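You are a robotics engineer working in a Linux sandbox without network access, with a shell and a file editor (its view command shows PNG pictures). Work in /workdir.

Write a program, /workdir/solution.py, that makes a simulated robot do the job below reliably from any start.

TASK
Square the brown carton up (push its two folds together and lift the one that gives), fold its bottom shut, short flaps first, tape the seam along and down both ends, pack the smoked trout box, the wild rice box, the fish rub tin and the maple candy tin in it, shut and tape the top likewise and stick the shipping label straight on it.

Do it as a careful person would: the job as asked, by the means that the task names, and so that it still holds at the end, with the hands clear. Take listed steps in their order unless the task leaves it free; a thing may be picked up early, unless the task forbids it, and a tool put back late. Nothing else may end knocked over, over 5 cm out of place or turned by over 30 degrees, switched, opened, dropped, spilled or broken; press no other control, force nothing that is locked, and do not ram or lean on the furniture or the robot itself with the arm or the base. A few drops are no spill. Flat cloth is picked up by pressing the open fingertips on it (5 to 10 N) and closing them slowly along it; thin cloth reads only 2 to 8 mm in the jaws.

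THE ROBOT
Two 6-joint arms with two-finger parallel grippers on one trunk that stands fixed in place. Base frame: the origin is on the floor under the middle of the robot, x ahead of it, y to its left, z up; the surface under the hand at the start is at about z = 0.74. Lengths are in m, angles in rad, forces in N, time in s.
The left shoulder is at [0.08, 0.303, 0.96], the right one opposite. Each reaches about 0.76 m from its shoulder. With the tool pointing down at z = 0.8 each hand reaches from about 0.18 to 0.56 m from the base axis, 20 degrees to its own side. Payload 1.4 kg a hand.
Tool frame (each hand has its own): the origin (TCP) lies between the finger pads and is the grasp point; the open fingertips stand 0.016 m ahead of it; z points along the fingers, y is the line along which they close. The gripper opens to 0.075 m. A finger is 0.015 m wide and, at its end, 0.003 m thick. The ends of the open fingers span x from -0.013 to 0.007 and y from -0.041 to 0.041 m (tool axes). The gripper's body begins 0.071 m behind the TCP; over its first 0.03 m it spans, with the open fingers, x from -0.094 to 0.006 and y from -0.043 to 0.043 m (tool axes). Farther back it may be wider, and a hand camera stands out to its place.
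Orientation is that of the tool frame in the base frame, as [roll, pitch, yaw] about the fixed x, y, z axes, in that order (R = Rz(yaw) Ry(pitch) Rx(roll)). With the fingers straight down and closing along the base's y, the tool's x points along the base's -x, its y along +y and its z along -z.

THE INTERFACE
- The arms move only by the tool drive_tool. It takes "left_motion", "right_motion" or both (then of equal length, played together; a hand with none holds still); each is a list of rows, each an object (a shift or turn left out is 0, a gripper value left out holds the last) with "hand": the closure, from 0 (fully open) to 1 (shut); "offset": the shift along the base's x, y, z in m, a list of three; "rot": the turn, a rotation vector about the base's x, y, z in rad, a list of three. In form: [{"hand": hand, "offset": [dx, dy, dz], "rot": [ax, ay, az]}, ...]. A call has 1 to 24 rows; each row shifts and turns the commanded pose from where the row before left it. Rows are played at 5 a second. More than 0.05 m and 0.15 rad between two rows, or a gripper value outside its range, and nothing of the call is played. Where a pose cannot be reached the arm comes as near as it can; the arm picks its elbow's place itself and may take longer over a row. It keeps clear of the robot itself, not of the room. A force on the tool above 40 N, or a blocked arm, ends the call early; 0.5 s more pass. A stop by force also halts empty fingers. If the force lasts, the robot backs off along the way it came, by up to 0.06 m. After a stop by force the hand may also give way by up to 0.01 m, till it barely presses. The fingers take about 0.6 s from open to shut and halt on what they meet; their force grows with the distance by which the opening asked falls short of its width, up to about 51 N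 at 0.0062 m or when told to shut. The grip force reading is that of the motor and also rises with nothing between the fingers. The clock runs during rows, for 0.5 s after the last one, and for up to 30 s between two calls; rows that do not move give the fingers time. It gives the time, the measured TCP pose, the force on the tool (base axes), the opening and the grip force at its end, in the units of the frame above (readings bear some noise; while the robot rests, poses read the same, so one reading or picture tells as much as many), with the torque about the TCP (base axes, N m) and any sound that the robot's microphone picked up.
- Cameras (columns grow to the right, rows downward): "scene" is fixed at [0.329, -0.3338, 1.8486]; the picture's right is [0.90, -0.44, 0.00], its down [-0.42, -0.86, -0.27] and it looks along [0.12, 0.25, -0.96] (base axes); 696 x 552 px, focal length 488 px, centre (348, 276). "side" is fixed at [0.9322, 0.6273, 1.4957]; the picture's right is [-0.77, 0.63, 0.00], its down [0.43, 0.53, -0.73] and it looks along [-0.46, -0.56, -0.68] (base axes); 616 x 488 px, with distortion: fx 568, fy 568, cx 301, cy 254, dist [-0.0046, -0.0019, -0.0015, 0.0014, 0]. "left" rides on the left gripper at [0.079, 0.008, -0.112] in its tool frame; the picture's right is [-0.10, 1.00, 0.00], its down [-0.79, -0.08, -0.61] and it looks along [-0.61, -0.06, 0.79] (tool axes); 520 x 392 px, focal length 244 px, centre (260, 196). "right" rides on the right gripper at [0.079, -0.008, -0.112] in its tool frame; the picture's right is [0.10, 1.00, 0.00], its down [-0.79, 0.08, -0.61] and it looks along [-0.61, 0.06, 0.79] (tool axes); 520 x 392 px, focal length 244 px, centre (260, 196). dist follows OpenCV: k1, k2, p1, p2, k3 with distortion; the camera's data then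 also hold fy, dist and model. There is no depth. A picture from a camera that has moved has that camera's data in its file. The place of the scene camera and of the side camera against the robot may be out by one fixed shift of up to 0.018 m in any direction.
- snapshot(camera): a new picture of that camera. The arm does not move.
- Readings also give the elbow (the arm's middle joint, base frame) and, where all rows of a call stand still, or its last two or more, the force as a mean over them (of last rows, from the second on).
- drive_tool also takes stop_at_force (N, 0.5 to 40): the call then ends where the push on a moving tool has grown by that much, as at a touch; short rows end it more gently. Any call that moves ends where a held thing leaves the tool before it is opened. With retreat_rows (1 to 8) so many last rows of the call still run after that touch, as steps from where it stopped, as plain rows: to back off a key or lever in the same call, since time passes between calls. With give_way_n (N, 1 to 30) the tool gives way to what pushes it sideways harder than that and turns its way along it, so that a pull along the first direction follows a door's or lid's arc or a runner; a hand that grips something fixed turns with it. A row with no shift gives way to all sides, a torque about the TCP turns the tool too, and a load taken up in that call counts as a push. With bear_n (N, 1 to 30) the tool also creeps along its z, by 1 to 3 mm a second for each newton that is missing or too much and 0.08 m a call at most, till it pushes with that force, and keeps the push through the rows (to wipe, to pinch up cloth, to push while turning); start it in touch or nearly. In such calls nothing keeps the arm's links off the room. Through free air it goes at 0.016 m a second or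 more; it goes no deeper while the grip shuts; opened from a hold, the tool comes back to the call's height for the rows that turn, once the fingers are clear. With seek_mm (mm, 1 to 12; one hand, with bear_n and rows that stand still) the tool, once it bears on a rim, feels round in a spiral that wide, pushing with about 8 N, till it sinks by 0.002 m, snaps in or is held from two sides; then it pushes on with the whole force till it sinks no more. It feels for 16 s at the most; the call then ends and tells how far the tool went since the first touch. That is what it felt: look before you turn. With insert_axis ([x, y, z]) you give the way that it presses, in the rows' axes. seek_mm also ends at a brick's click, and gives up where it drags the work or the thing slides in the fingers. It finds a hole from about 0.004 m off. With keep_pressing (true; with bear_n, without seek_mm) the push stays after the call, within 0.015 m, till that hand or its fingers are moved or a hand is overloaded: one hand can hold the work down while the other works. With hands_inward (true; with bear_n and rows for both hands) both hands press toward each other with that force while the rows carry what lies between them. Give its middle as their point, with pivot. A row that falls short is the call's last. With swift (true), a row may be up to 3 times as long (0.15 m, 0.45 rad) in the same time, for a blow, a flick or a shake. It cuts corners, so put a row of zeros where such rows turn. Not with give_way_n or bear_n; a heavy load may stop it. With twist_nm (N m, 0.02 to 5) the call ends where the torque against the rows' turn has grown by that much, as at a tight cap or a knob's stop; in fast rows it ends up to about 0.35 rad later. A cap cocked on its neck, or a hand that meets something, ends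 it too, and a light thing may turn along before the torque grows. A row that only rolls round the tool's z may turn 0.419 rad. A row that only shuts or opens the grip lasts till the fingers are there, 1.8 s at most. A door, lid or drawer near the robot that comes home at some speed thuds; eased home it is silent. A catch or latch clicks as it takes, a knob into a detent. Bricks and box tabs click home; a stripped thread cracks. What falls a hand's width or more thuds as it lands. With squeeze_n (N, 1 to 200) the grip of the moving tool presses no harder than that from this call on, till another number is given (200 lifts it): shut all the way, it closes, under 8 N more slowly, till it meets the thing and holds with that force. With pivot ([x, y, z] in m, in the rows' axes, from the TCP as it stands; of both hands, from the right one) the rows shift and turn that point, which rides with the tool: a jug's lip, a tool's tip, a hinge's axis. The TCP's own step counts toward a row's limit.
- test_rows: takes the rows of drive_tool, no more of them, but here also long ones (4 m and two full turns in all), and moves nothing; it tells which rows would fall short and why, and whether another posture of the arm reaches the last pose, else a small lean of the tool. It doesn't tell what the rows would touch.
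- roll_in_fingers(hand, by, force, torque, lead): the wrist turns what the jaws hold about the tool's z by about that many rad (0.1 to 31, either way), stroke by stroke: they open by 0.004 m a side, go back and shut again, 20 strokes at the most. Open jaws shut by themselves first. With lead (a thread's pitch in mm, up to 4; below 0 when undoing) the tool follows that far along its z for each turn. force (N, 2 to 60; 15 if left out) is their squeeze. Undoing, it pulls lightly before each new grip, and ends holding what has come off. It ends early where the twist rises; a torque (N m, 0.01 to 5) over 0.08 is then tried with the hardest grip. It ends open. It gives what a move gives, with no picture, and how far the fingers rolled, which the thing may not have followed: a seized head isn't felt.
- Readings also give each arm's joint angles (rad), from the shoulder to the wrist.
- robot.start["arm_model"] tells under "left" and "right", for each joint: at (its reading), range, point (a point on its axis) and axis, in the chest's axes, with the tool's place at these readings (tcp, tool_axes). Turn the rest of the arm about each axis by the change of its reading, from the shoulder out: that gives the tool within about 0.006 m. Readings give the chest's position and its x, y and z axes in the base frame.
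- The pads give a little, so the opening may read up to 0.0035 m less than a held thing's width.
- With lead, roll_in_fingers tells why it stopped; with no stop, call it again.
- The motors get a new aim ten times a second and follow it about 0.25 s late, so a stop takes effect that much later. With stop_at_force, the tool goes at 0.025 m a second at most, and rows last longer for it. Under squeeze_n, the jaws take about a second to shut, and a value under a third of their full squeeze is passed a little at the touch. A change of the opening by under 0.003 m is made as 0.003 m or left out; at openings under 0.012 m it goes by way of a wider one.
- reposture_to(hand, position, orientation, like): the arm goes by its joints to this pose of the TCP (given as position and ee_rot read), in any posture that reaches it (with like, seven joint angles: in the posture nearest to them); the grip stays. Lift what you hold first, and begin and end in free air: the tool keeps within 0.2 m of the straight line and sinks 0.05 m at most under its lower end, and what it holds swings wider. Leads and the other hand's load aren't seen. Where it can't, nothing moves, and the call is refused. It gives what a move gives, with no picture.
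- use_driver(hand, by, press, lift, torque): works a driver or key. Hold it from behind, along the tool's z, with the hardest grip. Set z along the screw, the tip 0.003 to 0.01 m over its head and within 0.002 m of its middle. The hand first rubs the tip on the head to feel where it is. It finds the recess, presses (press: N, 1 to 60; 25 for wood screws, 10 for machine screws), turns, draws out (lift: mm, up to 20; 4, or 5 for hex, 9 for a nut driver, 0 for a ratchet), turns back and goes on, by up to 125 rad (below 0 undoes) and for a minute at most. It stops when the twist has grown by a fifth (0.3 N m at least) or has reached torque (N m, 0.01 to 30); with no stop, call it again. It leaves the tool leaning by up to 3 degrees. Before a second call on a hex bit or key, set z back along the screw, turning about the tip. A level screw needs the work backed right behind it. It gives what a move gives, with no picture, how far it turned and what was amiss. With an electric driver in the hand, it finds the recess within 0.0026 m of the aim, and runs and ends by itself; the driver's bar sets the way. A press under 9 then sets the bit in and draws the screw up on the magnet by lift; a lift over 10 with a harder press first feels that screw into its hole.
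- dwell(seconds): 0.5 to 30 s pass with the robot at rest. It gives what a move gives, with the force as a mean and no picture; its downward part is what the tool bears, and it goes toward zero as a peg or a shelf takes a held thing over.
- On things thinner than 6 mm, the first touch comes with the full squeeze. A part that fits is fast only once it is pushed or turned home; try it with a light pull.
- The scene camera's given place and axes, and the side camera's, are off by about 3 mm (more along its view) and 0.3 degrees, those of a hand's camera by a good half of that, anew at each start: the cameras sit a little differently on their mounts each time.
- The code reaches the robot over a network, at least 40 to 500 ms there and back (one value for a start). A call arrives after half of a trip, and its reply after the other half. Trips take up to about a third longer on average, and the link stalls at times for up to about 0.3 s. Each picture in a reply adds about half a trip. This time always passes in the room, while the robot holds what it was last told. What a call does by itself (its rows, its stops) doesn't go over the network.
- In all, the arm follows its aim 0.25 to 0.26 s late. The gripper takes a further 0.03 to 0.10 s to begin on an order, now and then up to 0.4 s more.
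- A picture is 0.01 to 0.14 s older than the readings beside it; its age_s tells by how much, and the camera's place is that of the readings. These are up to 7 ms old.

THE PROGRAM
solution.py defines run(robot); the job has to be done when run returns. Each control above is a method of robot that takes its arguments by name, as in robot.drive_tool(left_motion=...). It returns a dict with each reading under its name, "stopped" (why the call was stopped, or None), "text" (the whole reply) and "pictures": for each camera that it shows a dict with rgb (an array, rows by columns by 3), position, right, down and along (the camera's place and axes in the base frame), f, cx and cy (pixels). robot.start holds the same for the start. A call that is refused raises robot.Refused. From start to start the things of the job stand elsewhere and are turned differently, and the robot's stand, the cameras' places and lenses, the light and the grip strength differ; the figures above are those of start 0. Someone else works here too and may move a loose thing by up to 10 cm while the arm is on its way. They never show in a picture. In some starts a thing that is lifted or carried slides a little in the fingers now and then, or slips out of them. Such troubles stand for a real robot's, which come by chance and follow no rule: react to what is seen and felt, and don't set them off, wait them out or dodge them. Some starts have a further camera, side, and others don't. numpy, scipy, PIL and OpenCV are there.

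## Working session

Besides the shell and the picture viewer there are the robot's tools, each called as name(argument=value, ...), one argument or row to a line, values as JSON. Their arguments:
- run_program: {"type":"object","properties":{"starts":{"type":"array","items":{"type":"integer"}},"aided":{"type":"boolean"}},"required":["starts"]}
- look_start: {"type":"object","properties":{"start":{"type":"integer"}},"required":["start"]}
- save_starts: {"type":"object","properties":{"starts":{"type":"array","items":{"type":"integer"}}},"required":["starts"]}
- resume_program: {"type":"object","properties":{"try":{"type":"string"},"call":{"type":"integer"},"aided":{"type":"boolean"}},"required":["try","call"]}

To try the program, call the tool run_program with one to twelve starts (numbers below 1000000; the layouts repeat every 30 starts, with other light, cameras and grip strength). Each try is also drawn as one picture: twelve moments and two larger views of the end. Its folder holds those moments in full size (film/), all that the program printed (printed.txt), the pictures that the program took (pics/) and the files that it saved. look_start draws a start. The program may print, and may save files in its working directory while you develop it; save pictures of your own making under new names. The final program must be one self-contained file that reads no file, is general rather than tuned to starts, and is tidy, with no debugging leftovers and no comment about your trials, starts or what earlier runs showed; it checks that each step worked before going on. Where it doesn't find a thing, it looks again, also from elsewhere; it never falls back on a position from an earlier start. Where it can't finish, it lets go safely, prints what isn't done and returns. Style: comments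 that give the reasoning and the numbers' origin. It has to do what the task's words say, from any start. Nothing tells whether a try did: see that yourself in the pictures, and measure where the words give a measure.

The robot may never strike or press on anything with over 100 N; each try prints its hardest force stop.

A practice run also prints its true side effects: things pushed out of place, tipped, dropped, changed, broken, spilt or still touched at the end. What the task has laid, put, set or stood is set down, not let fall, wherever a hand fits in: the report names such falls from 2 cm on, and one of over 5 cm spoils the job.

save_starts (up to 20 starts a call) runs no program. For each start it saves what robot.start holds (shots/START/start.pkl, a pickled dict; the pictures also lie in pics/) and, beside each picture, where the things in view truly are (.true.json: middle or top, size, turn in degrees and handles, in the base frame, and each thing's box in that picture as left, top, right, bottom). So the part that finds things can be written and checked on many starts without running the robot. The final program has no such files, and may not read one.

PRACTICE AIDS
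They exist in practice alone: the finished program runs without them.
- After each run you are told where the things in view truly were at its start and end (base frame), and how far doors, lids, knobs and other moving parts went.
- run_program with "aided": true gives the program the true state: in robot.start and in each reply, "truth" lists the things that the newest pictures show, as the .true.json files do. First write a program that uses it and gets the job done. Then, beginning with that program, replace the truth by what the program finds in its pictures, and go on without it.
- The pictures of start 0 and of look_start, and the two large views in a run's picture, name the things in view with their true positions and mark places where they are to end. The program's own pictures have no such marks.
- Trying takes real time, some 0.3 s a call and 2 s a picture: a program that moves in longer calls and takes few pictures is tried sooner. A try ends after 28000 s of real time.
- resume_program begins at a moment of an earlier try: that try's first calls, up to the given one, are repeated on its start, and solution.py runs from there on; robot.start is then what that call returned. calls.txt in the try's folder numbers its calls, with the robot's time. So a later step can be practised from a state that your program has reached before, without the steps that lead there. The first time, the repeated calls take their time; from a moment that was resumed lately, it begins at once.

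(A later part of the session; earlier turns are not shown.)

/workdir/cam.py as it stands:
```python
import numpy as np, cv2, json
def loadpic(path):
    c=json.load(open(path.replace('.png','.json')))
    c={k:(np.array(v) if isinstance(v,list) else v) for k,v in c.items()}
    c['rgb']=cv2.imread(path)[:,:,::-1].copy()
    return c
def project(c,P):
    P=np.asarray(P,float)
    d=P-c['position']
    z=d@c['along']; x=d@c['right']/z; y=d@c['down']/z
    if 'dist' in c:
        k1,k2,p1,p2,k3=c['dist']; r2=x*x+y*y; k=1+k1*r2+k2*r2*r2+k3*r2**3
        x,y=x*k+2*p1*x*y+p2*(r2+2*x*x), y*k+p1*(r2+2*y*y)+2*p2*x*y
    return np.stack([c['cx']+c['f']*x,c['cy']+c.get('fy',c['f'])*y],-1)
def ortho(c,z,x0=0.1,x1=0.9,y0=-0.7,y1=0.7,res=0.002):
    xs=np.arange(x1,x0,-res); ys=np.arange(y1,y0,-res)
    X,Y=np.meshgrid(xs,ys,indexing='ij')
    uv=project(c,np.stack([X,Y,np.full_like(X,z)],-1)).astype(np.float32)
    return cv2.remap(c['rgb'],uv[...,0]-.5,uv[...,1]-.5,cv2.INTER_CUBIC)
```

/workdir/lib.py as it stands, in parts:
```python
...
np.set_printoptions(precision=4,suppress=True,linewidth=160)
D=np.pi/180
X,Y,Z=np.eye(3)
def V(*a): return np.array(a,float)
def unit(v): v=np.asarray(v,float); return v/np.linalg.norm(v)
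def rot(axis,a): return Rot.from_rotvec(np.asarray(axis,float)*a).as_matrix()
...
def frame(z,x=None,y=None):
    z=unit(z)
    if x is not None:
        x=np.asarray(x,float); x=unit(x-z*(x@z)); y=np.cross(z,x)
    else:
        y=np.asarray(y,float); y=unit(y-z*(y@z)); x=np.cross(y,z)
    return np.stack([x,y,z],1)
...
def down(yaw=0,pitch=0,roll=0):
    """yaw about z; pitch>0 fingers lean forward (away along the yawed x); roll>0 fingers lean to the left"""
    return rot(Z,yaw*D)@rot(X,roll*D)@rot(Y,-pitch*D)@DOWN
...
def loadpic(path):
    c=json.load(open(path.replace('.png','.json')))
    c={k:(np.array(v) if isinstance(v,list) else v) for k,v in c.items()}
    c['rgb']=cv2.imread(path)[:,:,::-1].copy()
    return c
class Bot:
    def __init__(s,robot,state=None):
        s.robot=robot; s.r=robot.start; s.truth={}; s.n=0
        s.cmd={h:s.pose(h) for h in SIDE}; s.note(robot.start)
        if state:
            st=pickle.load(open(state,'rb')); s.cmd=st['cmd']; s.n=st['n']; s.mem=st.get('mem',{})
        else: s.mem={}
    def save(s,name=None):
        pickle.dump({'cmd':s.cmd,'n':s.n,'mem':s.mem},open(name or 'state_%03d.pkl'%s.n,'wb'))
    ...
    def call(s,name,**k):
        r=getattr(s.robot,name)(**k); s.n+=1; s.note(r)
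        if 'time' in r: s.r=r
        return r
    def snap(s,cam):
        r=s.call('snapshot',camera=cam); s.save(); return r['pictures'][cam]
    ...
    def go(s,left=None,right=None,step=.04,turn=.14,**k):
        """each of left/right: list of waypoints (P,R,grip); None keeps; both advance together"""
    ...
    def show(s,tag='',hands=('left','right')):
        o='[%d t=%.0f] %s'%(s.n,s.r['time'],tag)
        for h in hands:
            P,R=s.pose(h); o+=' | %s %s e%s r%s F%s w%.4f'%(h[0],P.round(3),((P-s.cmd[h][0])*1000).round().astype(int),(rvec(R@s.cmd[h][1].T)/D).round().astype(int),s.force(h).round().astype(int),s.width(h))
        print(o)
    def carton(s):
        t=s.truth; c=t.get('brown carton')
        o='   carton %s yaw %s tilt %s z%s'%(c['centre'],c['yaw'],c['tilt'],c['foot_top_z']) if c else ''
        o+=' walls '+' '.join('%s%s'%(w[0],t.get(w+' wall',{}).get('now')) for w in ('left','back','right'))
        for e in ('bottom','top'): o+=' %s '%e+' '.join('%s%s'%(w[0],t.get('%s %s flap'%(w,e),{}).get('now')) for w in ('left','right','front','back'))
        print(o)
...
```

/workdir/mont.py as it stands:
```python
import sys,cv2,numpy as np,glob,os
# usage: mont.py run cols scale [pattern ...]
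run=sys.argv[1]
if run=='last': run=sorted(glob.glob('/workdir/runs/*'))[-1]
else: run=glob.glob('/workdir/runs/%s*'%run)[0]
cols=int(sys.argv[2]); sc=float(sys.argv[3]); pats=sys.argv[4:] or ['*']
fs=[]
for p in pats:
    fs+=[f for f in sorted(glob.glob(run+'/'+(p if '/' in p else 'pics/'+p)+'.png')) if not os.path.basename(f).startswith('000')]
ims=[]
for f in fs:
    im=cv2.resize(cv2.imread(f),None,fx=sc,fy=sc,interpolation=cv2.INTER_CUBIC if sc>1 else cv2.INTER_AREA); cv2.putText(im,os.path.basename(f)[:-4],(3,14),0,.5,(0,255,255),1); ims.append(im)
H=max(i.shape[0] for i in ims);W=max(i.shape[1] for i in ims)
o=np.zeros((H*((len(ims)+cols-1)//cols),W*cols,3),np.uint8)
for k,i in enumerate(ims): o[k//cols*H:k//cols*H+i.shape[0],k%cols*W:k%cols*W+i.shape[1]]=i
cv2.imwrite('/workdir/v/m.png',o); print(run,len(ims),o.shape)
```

View /workdir/v/m.png

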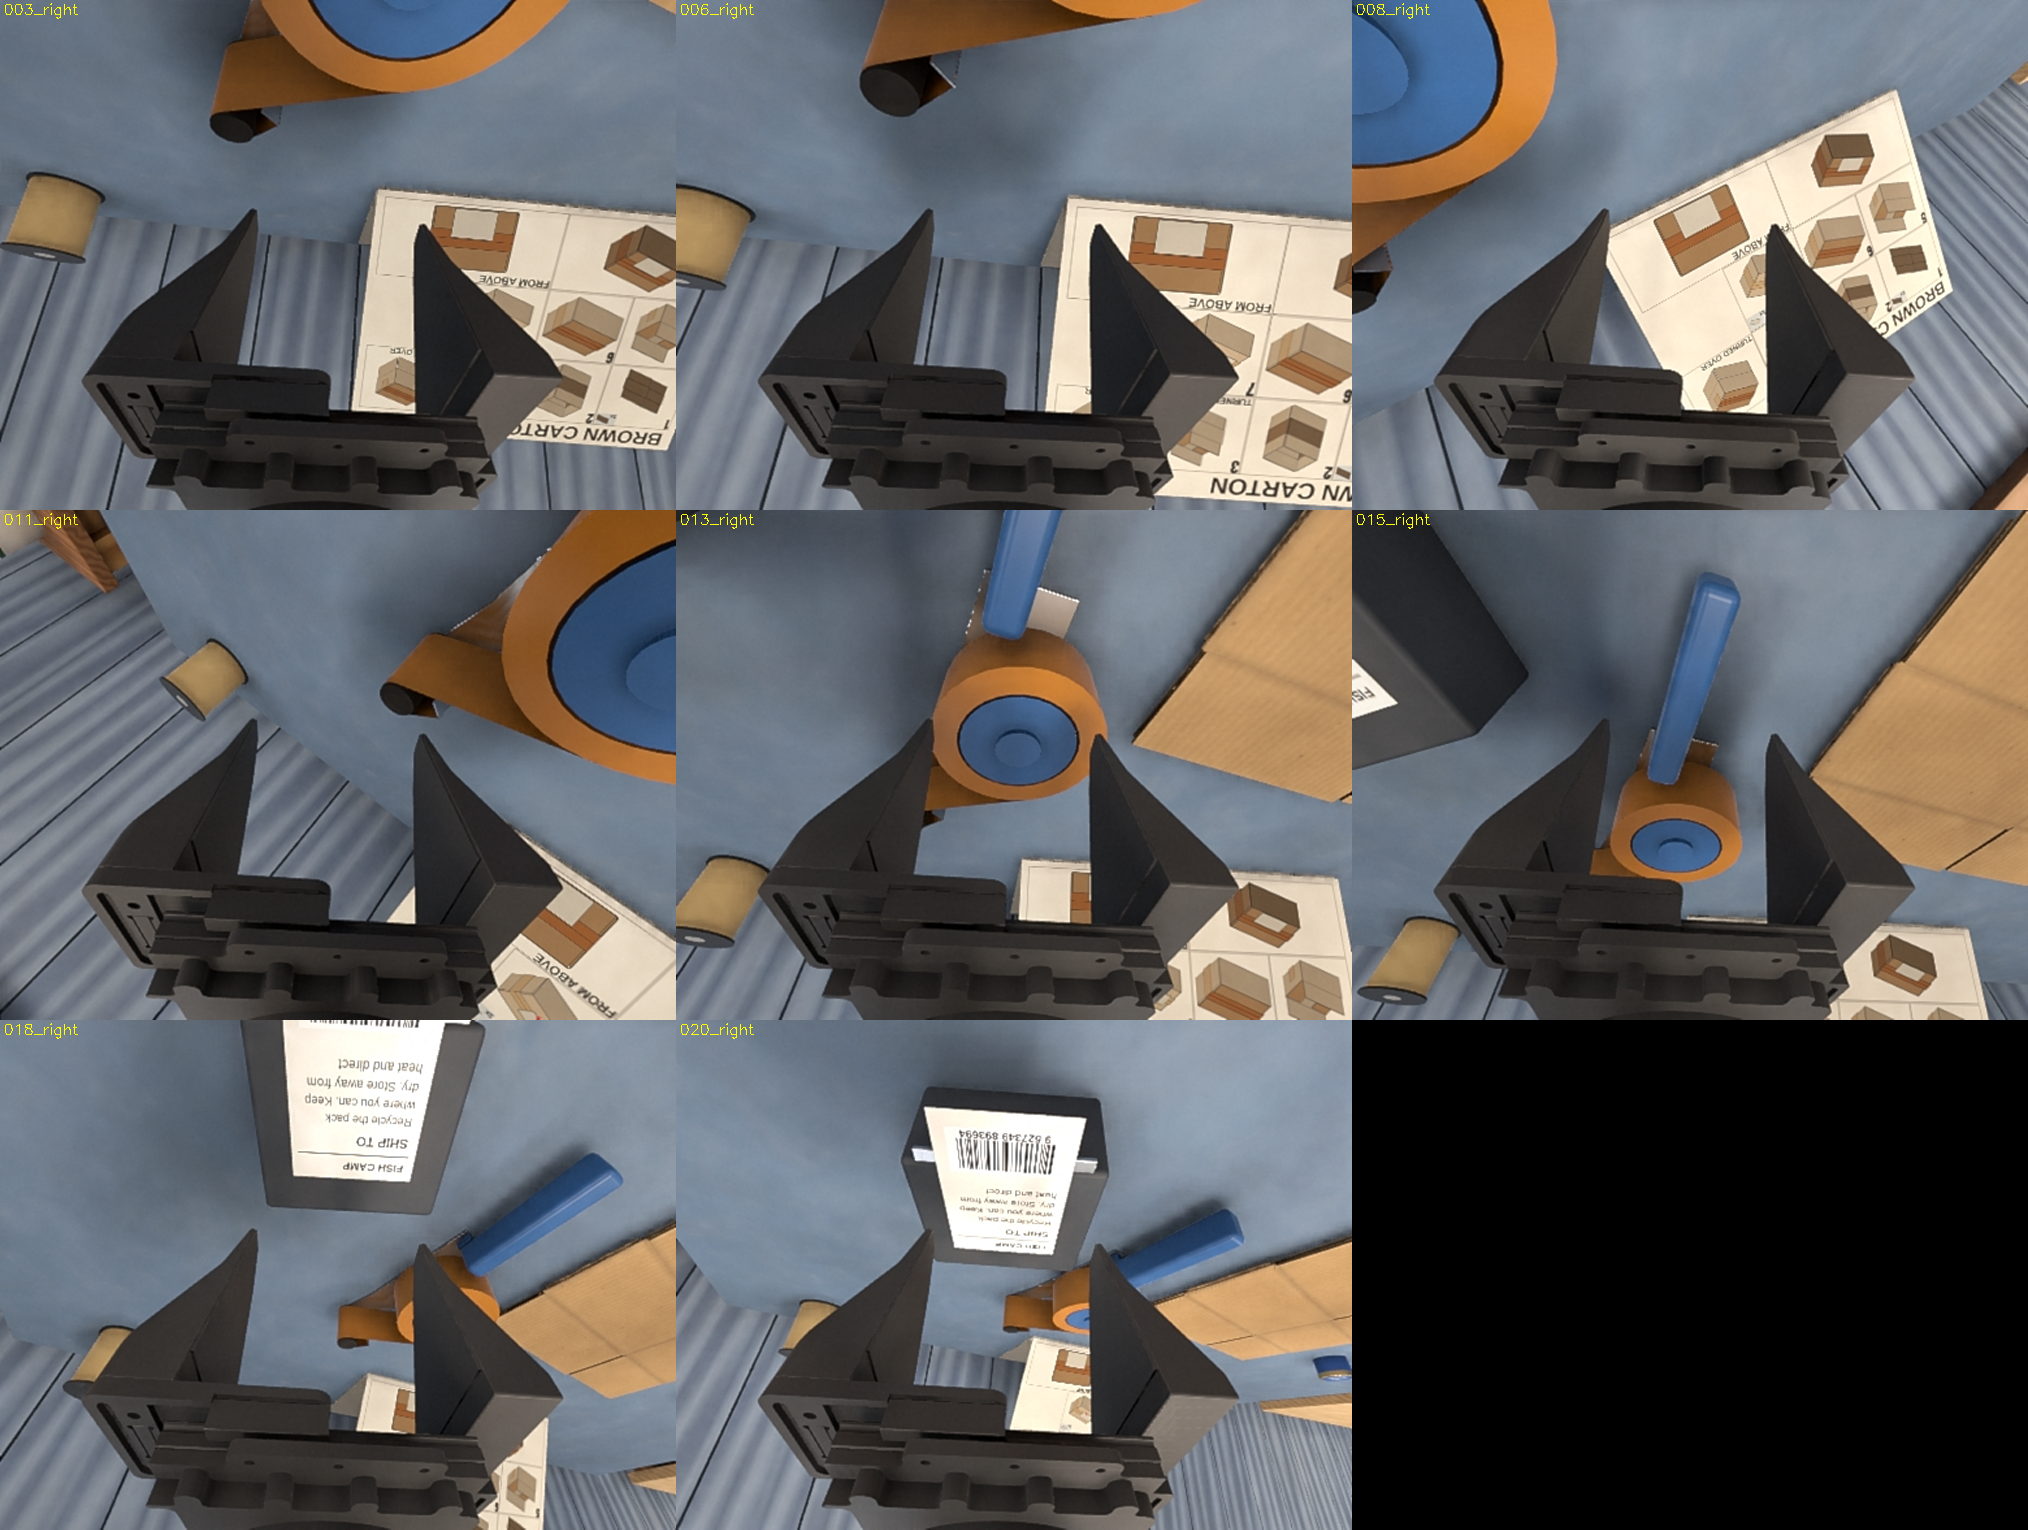

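```bash
cd /workdir; python3 -c "
from lib import *
r='runs/004_start0/pics/'
def crop(f,x,y,w,h,s=6):
    im=cv2.imread(r+f)[y:y+h,x:x+w]; im=(255*(im/255.)**.7).astype(np.uint8); return cv2.resize(im,None,fx=s,fy=s,interpolation=cv2.INTER_CUBIC)
a=crop('006_right.png',125,0,120,100);b=crop('011_right.png',280,55,120,100)
from cam import ortho
o=[]
for i,z in ((29,.796),(29,.742)):
    c=loadpic('shots/12/pics/000_scene.png')
    o.append(cv2.resize(ortho(c,z,.25,.61,-.42,-.18,.0006)[:,:,::-1],(400,600)))
cv2.imwrite('v/a.png',np.hstack([a,b]+o))
"
```

```text
(no output)
```

View /workdir/v/a.png

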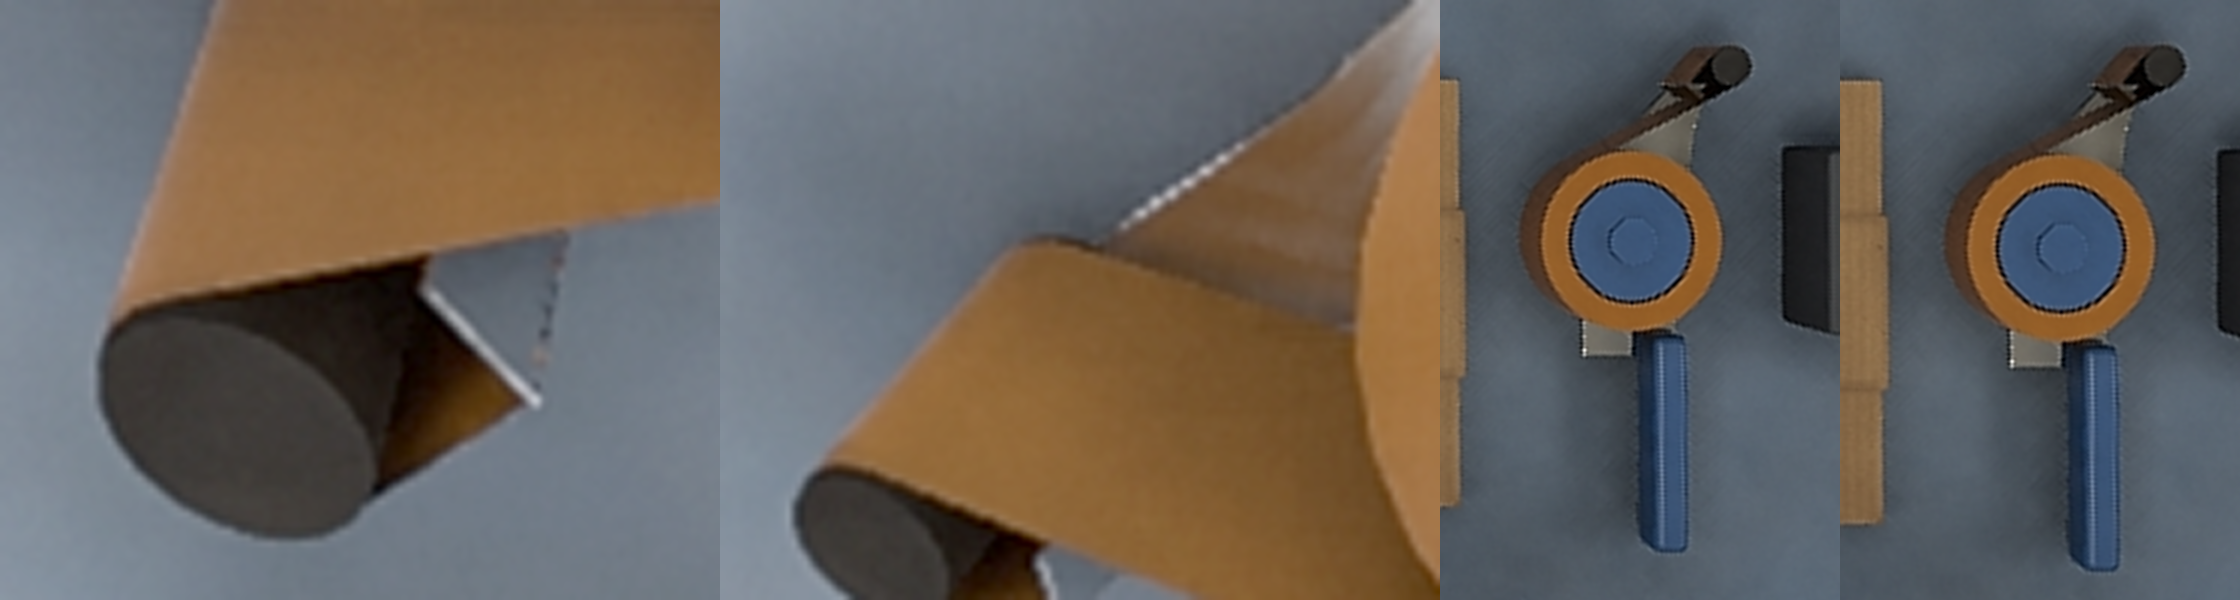

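```bash
cd /workdir
cat > solution.py <<'E'
import sys; sys.path.insert(0,'/workdir')
from lib import *
def run(robot):
    b=Bot(robot)
    RL=frame((.35,-.55,-.75),x=-X); RR=frame((.35,.45,-.8),x=-X)
    def L(p,g=1): return (V(*p)-.016*RL[:,2],RL,g)
    def R(p,g=1): return (V(*p)-.016*RR[:,2],RR,g)
    x=.48
    b.go(left=[L((x,.135,.9)),L((x,.135,.76))],right=[R((x,-.285,.9)),R((x,-.285,.77))]); b.show()
    b.snap('side')
    for z in (.75,.745,.74,.735):
        b.go(left=L((x,.135,z)),right=R((x,-.285,z+.003))); b.show()
    for d in (.015,.02,.025):
        b.go(left=L((x,.135-d*1.1,.738)),right=R((x,-.285+d*.9,.741))); b.show(); b.carton()
    b.snap('right'); b.snap('left')
    for a in (5,10,20,30,45,60,75,90,100):
        p=(x,-.11-.155*np.cos(a*D)-.004*np.sin(a*D),.741+.15*np.sin(a*D))
        b.go(right=R(p),step=.01); b.show(str(a)); b.carton()
        if a in (30,90): b.snap('side')
    b.go(right=R((x,-.2,.9)),step=.02); b.show(); b.carton()
    b.snap('side');b.carton()
E
```

```text
(no output)
```

run_program(
  starts=[17],
  aided=true,
)

```text
start 17: the program ran to its end; ended at 23 s after 24 calls; force stops 0; side effects: post carton is still touched; picture: runs/005_start17/film.png
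truly, at the start (base frame, m): brown carton middle [0.48, 0.0, 0.742], turned -90.0 degrees; smoked trout box middle [0.364, 0.272, 0.754], turned -78.0 degrees; brown carton inside top [0.435, 0.0, 0.823], turned -90.0 degrees; wild rice box middle [0.477, 0.293, 0.758], turned 51.0 degrees; fish rub tin middle [0.635, 0.278, 0.759], turned 116.0 degrees; maple candy tin middle [0.61, 0.19, 0.759], turned 130.0 degrees; shipping label middle [0.485, -0.53, 0.815], turned -90.0 degrees; brown carton back bottom flap middle [0.389, -0.16, 0.751], turned to 0.0 degrees (shut 90.0, open 0.0); brown carton right bottom flap middle [0.393, -0.19, 0.745], turned to -0.0 degrees (shut 90.0, open 0.0); brown carton front bottom flap middle [0.389, 0.0, 0.742], turned to 0.0 degrees (shut 90.0, open 0.0); brown carton left bottom flap middle [0.393, 0.03, 0.748], turned to 0.0 degrees (shut 90.0, open 0.0); brown carton back wall middle [0.48, -0.16, 0.751], turned to 178.0 degrees (shut 90.0, open 0.0); brown carton right wall middle [0.48, -0.19, 0.745], turned to 2.0 degrees (shut 90.0, open 0.0); brown carton left wall middle [0.48, 0.03, 0.748], turned to 2.0 degrees (shut 90.0, open 0.0); brown carton back top flap middle [0.571, -0.16, 0.751], turned to 0.0 degrees (shut 90.0, open 0.0); brown carton right top flap middle [0.568, -0.19, 0.745], turned to -0.0 degrees (shut 90.0, open 0.0)
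truly, at the end (base frame, m): brown carton middle [0.482, 0.001, 0.742], turned -90.0 degrees; smoked trout box middle [0.364, 0.272, 0.754], turned -78.0 degrees; brown carton inside top [0.437, 0.001, 0.823], turned -90.0 degrees; wild rice box middle [0.477, 0.293, 0.758], turned 51.0 degrees; fish rub tin middle [0.635, 0.278, 0.759], turned 116.0 degrees; maple candy tin middle [0.61, 0.19, 0.759], turned 130.0 degrees; shipping label middle [0.485, -0.53, 0.815], turned -90.0 degrees; brown carton left wall middle [0.482, 0.044, 0.787], turned to 31.4 degrees (shut 90.0, open 0.0); brown carton back wall middle [0.483, -0.135, 0.829], turned to 148.6 degrees (shut 90.0, open 0.0); brown carton left bottom flap middle [0.394, 0.043, 0.787], turned to 0.0 degrees (shut 90.0, open 0.0); brown carton right wall middle [0.483, -0.178, 0.784], turned to 31.4 degrees (shut 90.0, open 0.0); brown carton left top flap middle [0.569, 0.044, 0.787], turned to 0.0 degrees (shut 90.0, open 0.0); brown carton back bottom flap middle [0.391, -0.136, 0.829], turned to 0.0 degrees (shut 90.0, open 0.0); brown carton back top flap middle [0.574, -0.135, 0.829], turned to 0.0 degrees (shut 90.0, open 0.0); brown carton right bottom flap middle [0.395, -0.179, 0.784], turned to -0.0 degrees (shut 90.0, open 0.0); brown carton front bottom flap middle [0.391, 0.001, 0.742], turned to 0.3 degrees (shut 90.0, open 0.0)
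truly, parts that move: brown carton back bottom flap turns from 90 (shut) to 0 (open) degrees: 0 at the start, 0 to 0 on the way, 0 at the end; brown carton right bottom flap turns from 90 (shut) to 0 (open) degrees: -0 at the start, -0 to -0 on the way, -0 at the end; brown carton front bottom flap turns from 90 (shut) to 0 (open) degrees: 0 at the start, 0 to 0.3 on the way, 0.3 at the end; brown carton left bottom flap turns from 90 (shut) to 0 (open) degrees: 0 at the start, 0 to 0 on the way, 0 at the end; brown carton back wall turns from 90 (shut) to 0 (open) degrees: 178 at the start, 84.8 to 178 on the way, 148.6 at the end; brown carton right wall turns from 90 (shut) to 0 (open) degrees: 2 at the start, 2 to 95.2 on the way, 31.4 at the end; brown carton left wall turns from 90 (shut) to 0 (open) degrees: 2 at the start, 2 to 95.2 on the way, 31.4 at the end; brown carton back top flap turns from 90 (shut) to 0 (open) degrees: 0 at the start, 0 to 0 on the way, 0 at the end
.0 top l0.0 r-0.0 fNone b0.0
[14 t=12] 20 | l [0.475 0.123 0.753] e[0 6 3] r[0 0 0] F[-1  2  2] w0.0000 | r [ 0.472 -0.275  0.795] e[ -2 -10 -11] r[-1  0 -1] F[-1 -3 -3] w0.0000
   carton [0.478, 0.002, 0.75] yaw -92.0 tilt 4 z[0.74, 0.76] walls l2.0 b178.0 r2.0 bottom l0.0 r-0.0 f0.0 b0.0 top l0.0 r-0.0 fNone b0.0
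[15 t=14] 30 | l [0.475 0.123 0.753] e[0 7 3] r[0 0 0] F[-2  4  2] w0.0000 | r [ 0.473 -0.27   0.817] e[ -2 -17 -12] r[-3  0 -1] F[-1 -5 -1] w0.0000
   carton [0.478, 0.003, 0.757] yaw -92.0 tilt 8 z[0.74, 0.773] walls l2.0 b178.0 r2.0 bottom l0.0 r-0.0 f0.0 b0.0 top l0.0 r-0.0 fNone b0.0
[17 t=15] 45 | l [0.476 0.124 0.752] e[1 7 2] r[0 0 0] F[-2  4  4] w0.0000 | r [ 0.478 -0.261  0.848] e[  4 -31 -12] r[-5 -1 -3] F[ 0 -7 -1] w0.0000
   carton [0.481, 0.006, 0.765] yaw -91.0 tilt 12 z[0.74, 0.791] walls l2.0 b178.0 r2.0 bottom l0.0 r-0.0 f0.0 b0.0 top l0.0 r-0.0 fNone b0.0
[18 t=17] 60 | l [0.476 0.126 0.752] e[ 1 10  2] r[0 0 0] F[-2  5  4] w0.0000 | r [ 0.492 -0.247  0.877] e[ 18 -49  -7] r[-8 -3 -5] F[  3 -10   1] w0.0000
   carton [0.485, 0.01, 0.774] yaw -89.0 tilt 17 z[0.74, 0.807] walls l2.0 b178.0 r2.0 bottom l0.0 r-0.0 f0.0 b0.0 top l0.0 r-0.0 fNone b0.0
[19 t=18] 75 | l [0.476 0.128 0.751] e[ 2 12  1] r[1 0 1] F[-2  5  5] w0.0000 | r [ 0.489 -0.186  0.899] e[ 15 -24   0] r[-5 -3 -3] F[-2 -5  1] w0.0000
   carton [0.485, 0.008, 0.742] yaw -89.0 tilt 0 z[0.74, 0.744] walls l60.5 b119.5 r60.5 bottom l0.0 r-0.0 f0.3 b0.0 top l0.0 r-0.0 fNone b0.0
[20 t=20] 90 | l [0.476 0.128 0.751] e[ 2 12  1] r[1 0 1] F[-4  5  5] w0.0000 | r [ 0.49  -0.13   0.919] e[16 -9 15] r[ 0 -4 -2] F[ 1 -4  5] w0.0000
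   carton [0.486, 0.008, 0.743] yaw -88.0 tilt 1 z[0.74, 0.745] walls l82.8 b97.3 r82.8 bottom l0.0 r-0.0 f0.3 b0.0 top l0.0 r-0.0 fNone b0.0
[22 t=21] 100 | l [0.476 0.128 0.751] e[ 2 12  1] r[1 0 1] F[-2  5  4] w0.0000 | r [ 0.488 -0.097  0.921] e[14 -3 19] r[ 1 -4 -1] F[-2 -2  3] w0.0000
   carton [0.486, 0.008, 0.743] yaw -88.0 tilt 1 z[0.74, 0.746] walls l95.2 b84.8 r95.2 bottom l0.0 r-0.0 f0.3 b0.0 top l0.0 r-0.0 fNone b0.0
[23 t=23]  | l [0.474 0.122 0.751] e[0 6 1] r[1 0 0] F[-1  2  1] w0.0000 | r [ 0.475 -0.206  0.908] e[ 1  1 -5] r[0 0 0] F[2 0 0] w0.0000
   carton [0.482, 0.001, 0.742] yaw -90.0 tilt 0 z[0.74, 0.743] walls l31.4 b148.6 r31.4 bottom l0.0 r-0.0 f0.3 b-0.0 top l0.0 r-0.0 fNone b-0.0
   carton [0.482, 0.001, 0.742] yaw -90.0 tilt 0 z[0.74, 0.743] walls l31.4 b148.6 r31.4 bottom l0.0 r-0.0 f0.3 b-0.0 top l0.0 r-0.0 fNone b-0.0
```

```bash
cd /workdir; python3 mont.py last 3 1
```

```text
/workdir/runs/005_start17 6 (976, 1848, 3)
```

View /workdir/v/m.png

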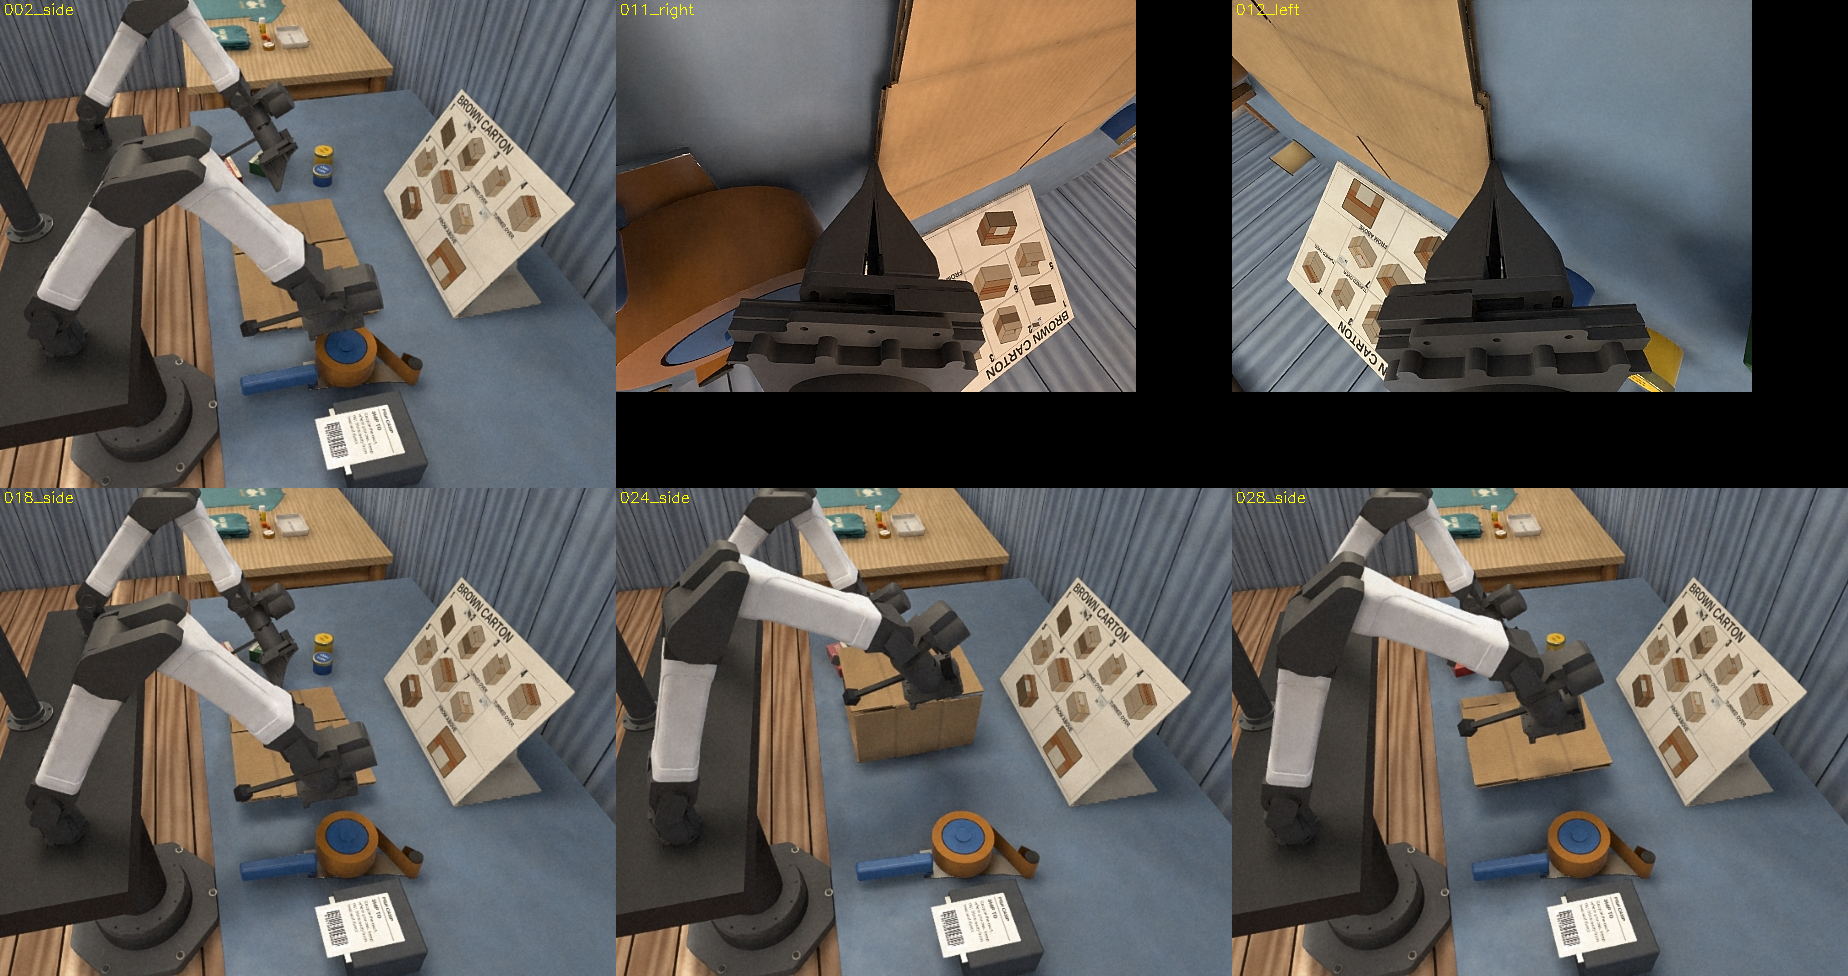

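```bash
cd /workdir
python3 - <<'E'
s=open('/workdir/lib.py').read()
s=s.replace("D=np.pi/180\n","D=np.pi/180\ndef log(*a):\n    with open('log.txt','a') as f: print(*a,file=f)\n",1)
i=s.index('class Bot'); s=s[:i]+s[i:].replace('print(','log(')
open('/workdir/lib.py','w').write(s)
E
cat > last <<'E'
#!/bin/bash
d=$(ls -d /workdir/runs/* | tail -1); echo $d; cat $d/log.txt | cut -c1-${1:-220}; cat $d/printed.txt | tail -15
E
chmod +x last
cat > solution.py <<'E'
import sys; sys.path.insert(0,'/workdir')
from lib import *
def run(robot):
    b=Bot(robot,'/workdir/runs/005_start17/state_022.pkl')
    RL=frame((.35,-.55,-.75),x=-X); RR=frame((.35,.45,-.8),x=-X)
    def L(p,g=1): return (V(*p)-.016*RL[:,2],RL,g)
    def R(p,g=1): return (V(*p)-.016*RR[:,2],RR,g)
    x=.48
    def arc(a): return R((x,-.105-.145*np.cos(a*D),.741+.145*np.sin(a*D)))
    b.go(right=arc(108),step=.01); b.show(); b.carton()
    b.go(left=[L((x-.05,.25,.86)),L((.3,.35,.95))]); b.show(); b.carton()
    for a,back in ((125,0),(140,0),(150,0),(165,0)):
        b.go(right=[arc(k) for k in range(int(b.truth['left wall']['now']),a+1,5)],step=.015); b.show(str(a)); b.carton()
        b.call('dwell',seconds=2); b.carton()
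        b.snap('side')
        if a<150: continue
        b.go(right=[arc(k) for k in range(a,60,-5)],step=.015); b.show('back'); b.carton()
        b.call('dwell',seconds=2); b.carton()
        b.snap('side')
        break
E
```

```text
(no output)
```

resume_program(
  try="005_start17",
  call=22,
  aided=true,
)

```text
start 17: the program ran to its end; ended at 44 s after 14 calls; force stops 0; side effects: post carton right is still touched; post carton back is still touched; picture: runs/006_start17/film.png
truly, at the start (base frame, m): brown carton middle [0.48, 0.0, 0.742], turned -90.0 degrees; smoked trout box middle [0.364, 0.272, 0.754], turned -78.0 degrees; brown carton inside top [0.435, 0.0, 0.823], turned -90.0 degrees; wild rice box middle [0.477, 0.293, 0.758], turned 51.0 degrees; fish rub tin middle [0.635, 0.278, 0.759], turned 116.0 degrees; maple candy tin middle [0.61, 0.19, 0.759], turned 130.0 degrees; shipping label middle [0.485, -0.53, 0.815], turned -90.0 degrees; brown carton back bottom flap middle [0.389, -0.16, 0.751], turned to 0.0 degrees (shut 90.0, open 0.0); brown carton right bottom flap middle [0.393, -0.19, 0.745], turned to -0.0 degrees (shut 90.0, open 0.0); brown carton front bottom flap middle [0.389, 0.0, 0.742], turned to 0.0 degrees (shut 90.0, open 0.0); brown carton left bottom flap middle [0.393, 0.03, 0.748], turned to 0.0 degrees (shut 90.0, open 0.0); brown carton back wall middle [0.48, -0.16, 0.751], turned to 178.0 degrees (shut 90.0, open 0.0); brown carton right wall middle [0.48, -0.19, 0.745], turned to 2.0 degrees (shut 90.0, open 0.0); brown carton left wall middle [0.48, 0.03, 0.748], turned to 2.0 degrees (shut 90.0, open 0.0); brown carton back top flap middle [0.571, -0.16, 0.751], turned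 to 0.0 degrees (shut 90.0, open 0.0); brown carton right top flap middle [0.568, -0.19, 0.745], turned to -0.0 degrees (shut 90.0, open 0.0)
truly, at the end (base frame, m): brown carton middle [0.488, -0.02, 0.742], turned -89.0 degrees; smoked trout box middle [0.364, 0.272, 0.754], turned -78.0 degrees; brown carton inside top [0.444, -0.021, 0.823], turned -89.0 degrees; wild rice box middle [0.477, 0.293, 0.758], turned 51.0 degrees; fish rub tin middle [0.635, 0.278, 0.759], turned 116.0 degrees; maple candy tin middle [0.614, 0.205, 0.759], turned 135.0 degrees; shipping label middle [0.485, -0.53, 0.815], turned -90.0 degrees; brown carton right wall middle [0.49, -0.139, 0.823], turned to 84.9 degrees (shut 90.0, open 0.0); brown carton back wall middle [0.489, -0.034, 0.905], turned to 95.1 degrees (shut 90.0, open 0.0); brown carton right bottom flap middle [0.403, -0.141, 0.823], turned to -0.0 degrees (shut 90.0, open 0.0); brown carton right top flap middle [0.578, -0.138, 0.823], turned to -0.0 degrees (shut 90.0, open 0.0); brown carton back bottom flap middle [0.397, -0.036, 0.905], turned to 0.0 degrees (shut 90.0, open 0.0); brown carton back top flap middle [0.58, -0.033, 0.905], turned to 0.0 degrees (shut 90.0, open 0.0); brown carton front bottom flap middle [0.397, -0.022, 0.742], turned to 0.3 degrees (shut 90.0, open 0.0); brown carton front top flap middle [0.58, -0.019, 0.742], turned to 0.1 degrees (shut 90.0, open 0.0); brown carton left wall middle [0.487, 0.085, 0.824], turned to 84.9 degrees (shut 90.0, open 0.0)
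truly, parts that move: brown carton back bottom flap turns from 90 (shut) to 0 (open) degrees: 0 at the start, 0 to 0 on the way, 0 at the end; brown carton right bottom flap turns from 90 (shut) to 0 (open) degrees: -0 at the start, -0 to -0 on the way, -0 at the end; brown carton front bottom flap turns from 90 (shut) to 0 (open) degrees: 0 at the start, 0 to 0.3 on the way, 0.3 at the end; brown carton left bottom flap turns from 90 (shut) to 0 (open) degrees: 0 at the start, 0 to 0 on the way, 0 at the end; brown carton back wall turns from 90 (shut) to 0 (open) degrees: 178 at the start, 45 to 178 on the way, 95.1 at the end; brown carton right wall turns from 90 (shut) to 0 (open) degrees: 2 at the start, 2 to 135 on the way, 84.9 at the end; brown carton left wall turns from 90 (shut) to 0 (open) degrees: 2 at the start, 2 to 135 on the way, 84.9 at the end; brown carton back top flap turns from 90 (shut) to 0 (open) degrees: 0 at the start, 0 to 0 on the way, 0 at the end
```

```bash
cd /workdir; ./last; python3 mont.py last 4 .7
```

```text
/workdir/runs/006_start17
[23 t=22]  | l [0.476 0.128 0.751] e[ 2 12  1] r[1 0 1] F[-2  4  4] w0.0000 | r [ 0.489 -0.071  0.914] e[14 -4 22] r[ 2 -4 -1] F[-2 -2  5] w0.0000
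   carton [0.488, -0.002, 0.745] yaw -88.0 tilt 2 z[0.74, 0.749] walls l109.0 b71.0 r109.0 bottom l0.0 r-0.0 f0.3 b0.0 top l0.0 r-0.0 fNone b0.0
[24 t=25]  | l [0.292 0.359 0.957] e[-2  0 -5] r[0 1 0] F[ 1  0 -3] w0.0000 | r [ 0.485 -0.064  0.912] e[10  3 20] r[ 2 -4  0] F[-2 -2  4] w0.0000
   carton [0.487, -0.003, 0.742] yaw -87.0 tilt 0 z[0.74, 0.743] walls l110.5 b69.5 r110.5 bottom l0.0 r-0.0 f0.3 b0.0 top l0.0 r-0.0 f0.1 b0.0
[25 t=26] 125 | l [0.292 0.359 0.957] e[-2  0 -5] r[0 1 0] F[ 1 -1 -1] w0.0000 | r [ 0.479 -0.024  0.89 ] e[ 5  6 17] r[ 3 -2  1] F[-3 -2  2] w0.0000
   carton [0.487, -0.003, 0.742] yaw -87.0 tilt 0 z[0.74, 0.743] walls l128.1 b51.9 r128.1 bottom l0.0 r-0.0 f0.3 b0.0 top l0.0 r-0.0 f0.1 b0.0
   carton [0.487, -0.003, 0.742] yaw -87.0 tilt 0 z[0.74, 0.743] walls l128.1 b51.9 r128.1 bottom l0.0 r-0.0 f0.3 b0.0 top l0.0 r-0.0 f0.1 b0.0
[28 t=30] 140 | l [0.292 0.359 0.957] e[-2  0 -5] r[0 1 0] F[ 1  0 -1] w0.0000 | r [ 0.481 -0.002  0.876] e[ 7  3 25] r[ 3 -2  0] F[-4 -4  5] w0.0000
   carton [0.49, 0.002, 0.742] yaw -88.0 tilt 0 z[0.74, 0.743] walls l135.0 b45.0 r135.0 bottom l0.0 r-0.0 f0.3 b0.0 top l0.0 r-0.0 f0.1 b0.0
   carton [0.49, 0.002, 0.742] yaw -88.0 tilt 0 z[0.74, 0.743] walls l135.0 b45.0 r135.0 bottom l0.0 r-0.0 f0.3 b0.0 top l0.0 r-0.0 f0.1 b0.0
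[31 t=35] 150 | l [0.292 0.359 0.957] e[-2  0 -5] r[0 1 0] F[ 1  0 -1] w0.0000 | r [0.494 0.023 0.875] e[20 10 48] r[ 6 -6  0] F[-6 -6  9] w0.0000
   carton [0.505, 0.027, 0.742] yaw -88.0 tilt 0 z[0.74, 0.743] walls l135.0 b45.0 r135.0 bottom l0.0 r-0.0 f0.3 b0.0 top l0.0 r-0.0 f0.1 b0.0
   carton [0.505, 0.027, 0.742] yaw -88.0 tilt 0 z[0.74, 0.743] walls l135.0 b45.0 r135.0 bottom l0.0 r-0.0 f0.3 b0.0 top l0.0 r-0.0 f0.1 b0.0
[34 t=42] back | l [0.293 0.359 0.958] e[-2  1 -4] r[0 1 0] F[ 1  0 -1] w0.0000 | r [ 0.489 -0.157  0.918] e[15 17 32] r[ 5 -5  1] F[ 1 -1  8] w0.0000
   carton [0.488, -0.02, 0.742] yaw -89.0 tilt 0 z[0.74, 0.744] walls l85.2 b94.8 r85.2 bottom l0.0 r-0.0 f0.3 b0.0 top l0.0 r-0.0 f0.1 b0.0
   carton [0.488, -0.02, 0.742] yaw -89.0 tilt 0 z[0.74, 0.744] walls l84.9 b95.1 r84.9 bottom l0.0 r-0.0 f0.3 b0.0 top l0.0 r-0.0 f0.1 b0.0
/workdir/runs/006_start17 4 (342, 1724, 3)
```

View /workdir/v/m.png

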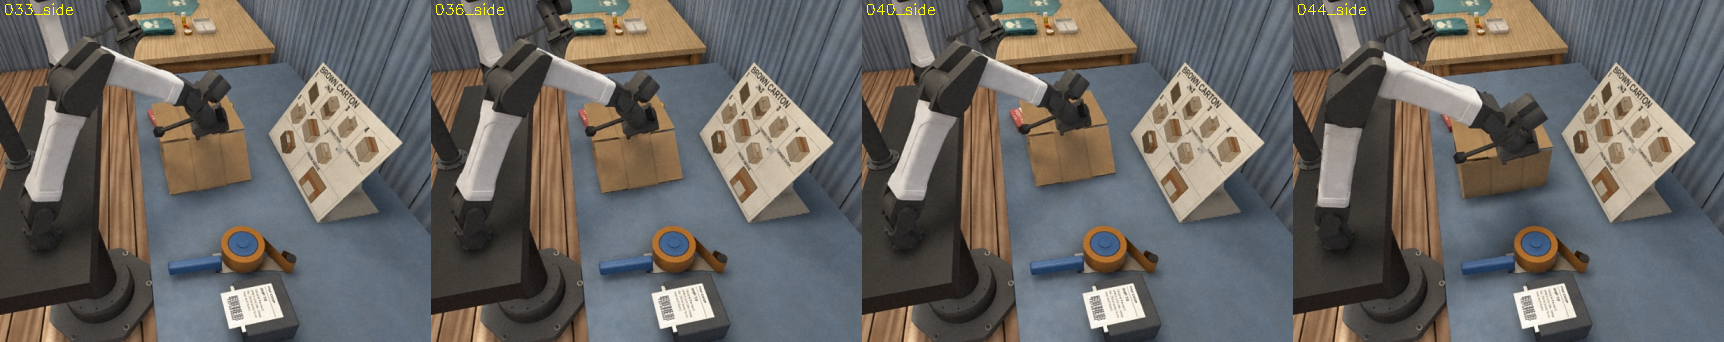

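```bash
cd /workdir; cat > solution.py <<'E'
import sys; sys.path.insert(0,'/workdir')
from lib import *
def run(robot):
    b=Bot(robot,'/workdir/runs/006_start17/state_035.pkl')
    RL=frame((.35,-.55,-.75),x=-X); RR=frame((.35,.45,-.8),x=-X)
    def R(p,g=1): return (V(*p)-.016*RR[:,2],RR,g)
    b.go(right=[R((.48,-.17,.93)),R((.4,-.25,.95))],step=.01); b.show(); b.carton()
    b.snap('side')
    b.call('dwell',seconds=10); b.carton()
E
cat runs/006_start17/calls.txt | tail -5; ls runs/006_start17
```

```text
32 37.2 s dwell
33 37.3 s snapshot
34 41.6 s drive_tool
35 44.2 s dwell
36 44.3 s snapshot
calls.txt
film
film.png
log.txt
pics
printed.txt
solution.py
state_023.pkl
state_024.pkl
state_025.pkl
state_027.pkl
state_028.pkl
state_030.pkl
state_031.pkl
state_033.pkl
state_034.pkl
state_036.pkl
```

```bash
cd /workdir; sed -i 's/state_035/state_036/' solution.py
```

```text
(no output)
```

resume_program(
  try="006_start17",
  call=36,
  aided=true,
)

```text
start 17: the program ran to its end; ended at 59 s after 3 calls; force stops 0; side effects: none; picture: runs/007_start17/film.png
truly, at the start (base frame, m): brown carton middle [0.48, 0.0, 0.742], turned -90.0 degrees; smoked trout box middle [0.364, 0.272, 0.754], turned -78.0 degrees; brown carton inside top [0.435, 0.0, 0.823], turned -90.0 degrees; wild rice box middle [0.477, 0.293, 0.758], turned 51.0 degrees; fish rub tin middle [0.635, 0.278, 0.759], turned 116.0 degrees; maple candy tin middle [0.61, 0.19, 0.759], turned 130.0 degrees; shipping label middle [0.485, -0.53, 0.815], turned -90.0 degrees; brown carton back bottom flap middle [0.389, -0.16, 0.751], turned to 0.0 degrees (shut 90.0, open 0.0); brown carton right bottom flap middle [0.393, -0.19, 0.745], turned to -0.0 degrees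 (shut 90.0, open 0.0); brown carton front bottom flap middle [0.389, 0.0, 0.742], turned to 0.0 degrees (shut 90.0, open 0.0); brown carton left bottom flap middle [0.393, 0.03, 0.748], turned to 0.0 degrees (shut 90.0, open 0.0); brown carton back wall middle [0.48, -0.16, 0.751], turned to 178.0 degrees (shut 90.0, open 0.0); brown carton right wall middle [0.48, -0.19, 0.745], turned to 2.0 degrees (shut 90.0, open 0.0); brown carton left wall middle [0.48, 0.03, 0.748], turned to 2.0 degrees (shut 90.0, open 0.0); brown carton back top flap middle [0.571, -0.16, 0.751], turned to 0.0 degrees (shut 90.0, open 0.0); brown carton right top flap middle [0.568, -0.19, 0.745], turned to -0.0 degrees (shut 90.0, open 0.0)
truly, at the end (base frame, m): brown carton middle [0.484, -0.021, 0.742], turned -91.0 degrees; smoked trout box middle [0.364, 0.272, 0.754], turned -78.0 degrees; wild rice box middle [0.477, 0.293, 0.758], turned 51.0 degrees; fish rub tin middle [0.635, 0.278, 0.759], turned 116.0 degrees; maple candy tin middle [0.614, 0.205, 0.759], turned 135.0 degrees; shipping label middle [0.485, -0.53, 0.815], turned -90.0 degrees; brown carton right bottom flap middle [0.394, -0.145, 0.822], turned to -0.0 degrees (shut 90.0, open 0.0); brown carton right wall middle [0.481, -0.147, 0.822], turned to 79.4 degrees (shut 90.0, open 0.0); brown carton back bottom flap middle [0.392, -0.048, 0.903], turned to 0.0 degrees (shut 90.0, open 0.0); brown carton back wall middle [0.484, -0.05, 0.903], turned to 100.6 degrees (shut 90.0, open 0.0); brown carton right top flap middle [0.569, -0.149, 0.822], turned to -0.0 degrees (shut 90.0, open 0.0); blue tape gun middle [0.479, -0.373, 0.769], turned -3.0 degrees; brown carton back top flap middle [0.575, -0.052,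 0.903], turned to 0.0 degrees (shut 90.0, open 0.0); brown carton front bottom flap middle [0.393, -0.019, 0.742], turned to 0.3 degrees (shut 90.0, open 0.0); brown carton left bottom flap middle [0.399, 0.079, 0.823], turned to -0.0 degrees (shut 90.0, open 0.0); label feeder middle [0.511, -0.53, 0.777], turned -90.0 degrees
truly, parts that move: brown carton back bottom flap turns from 90 (shut) to 0 (open) degrees: 0 at the start, 0 to 0 on the way, 0 at the end; brown carton right bottom flap turns from 90 (shut) to 0 (open) degrees: -0 at the start, -0 to -0 on the way, -0 at the end; brown carton front bottom flap turns from 90 (shut) to 0 (open) degrees: 0 at the start, 0 to 0.3 on the way, 0.3 at the end; brown carton left bottom flap turns from 90 (shut) to 0 (open) degrees: 0 at the start, 0 to 0 on the way, -0 at the end; brown carton back wall turns from 90 (shut) to 0 (open) degrees: 178 at the start, 45 to 178 on the way, 100.6 at the end; brown carton right wall turns from 90 (shut) to 0 (open) degrees: 2 at the start, 2 to 135 on the way, 79.4 at the end; brown carton left wall turns from 90 (shut) to 0 (open) degrees: 2 at the start, 2 to 135 on the way, 84.9 at the end; brown carton back top flap turns from 90 (shut) to 0 (open) degrees: 0 at the start, 0 to 0 on the way, 0 at the end
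```

```bash
cd /workdir; ./last
```

```text
/workdir/runs/007_start17
[37 t=49]  | l [0.293 0.36  0.958] e[-2  1 -4] r[0 1 0] F[ 1 -1 -1] w0.0000 | r [ 0.397 -0.257  0.961] e[ 3  0 -2] r[0 0 0] F[3 1 1] w0.0000
   carton [0.484, -0.021, 0.742] yaw -91.0 tilt 0 z[0.74, 0.743] walls l84.9 b100.6 r79.4 bottom l-0.0 r-0.0 f0.3 b0.0 top lNone r-0.0 f0.1 b0.0
   carton [0.484, -0.021, 0.742] yaw -91.0 tilt 0 z[0.74, 0.743] walls l84.9 b100.6 r79.4 bottom l-0.0 r-0.0 f0.3 b0.0 top lNone r-0.0 f0.1 b0.0
```

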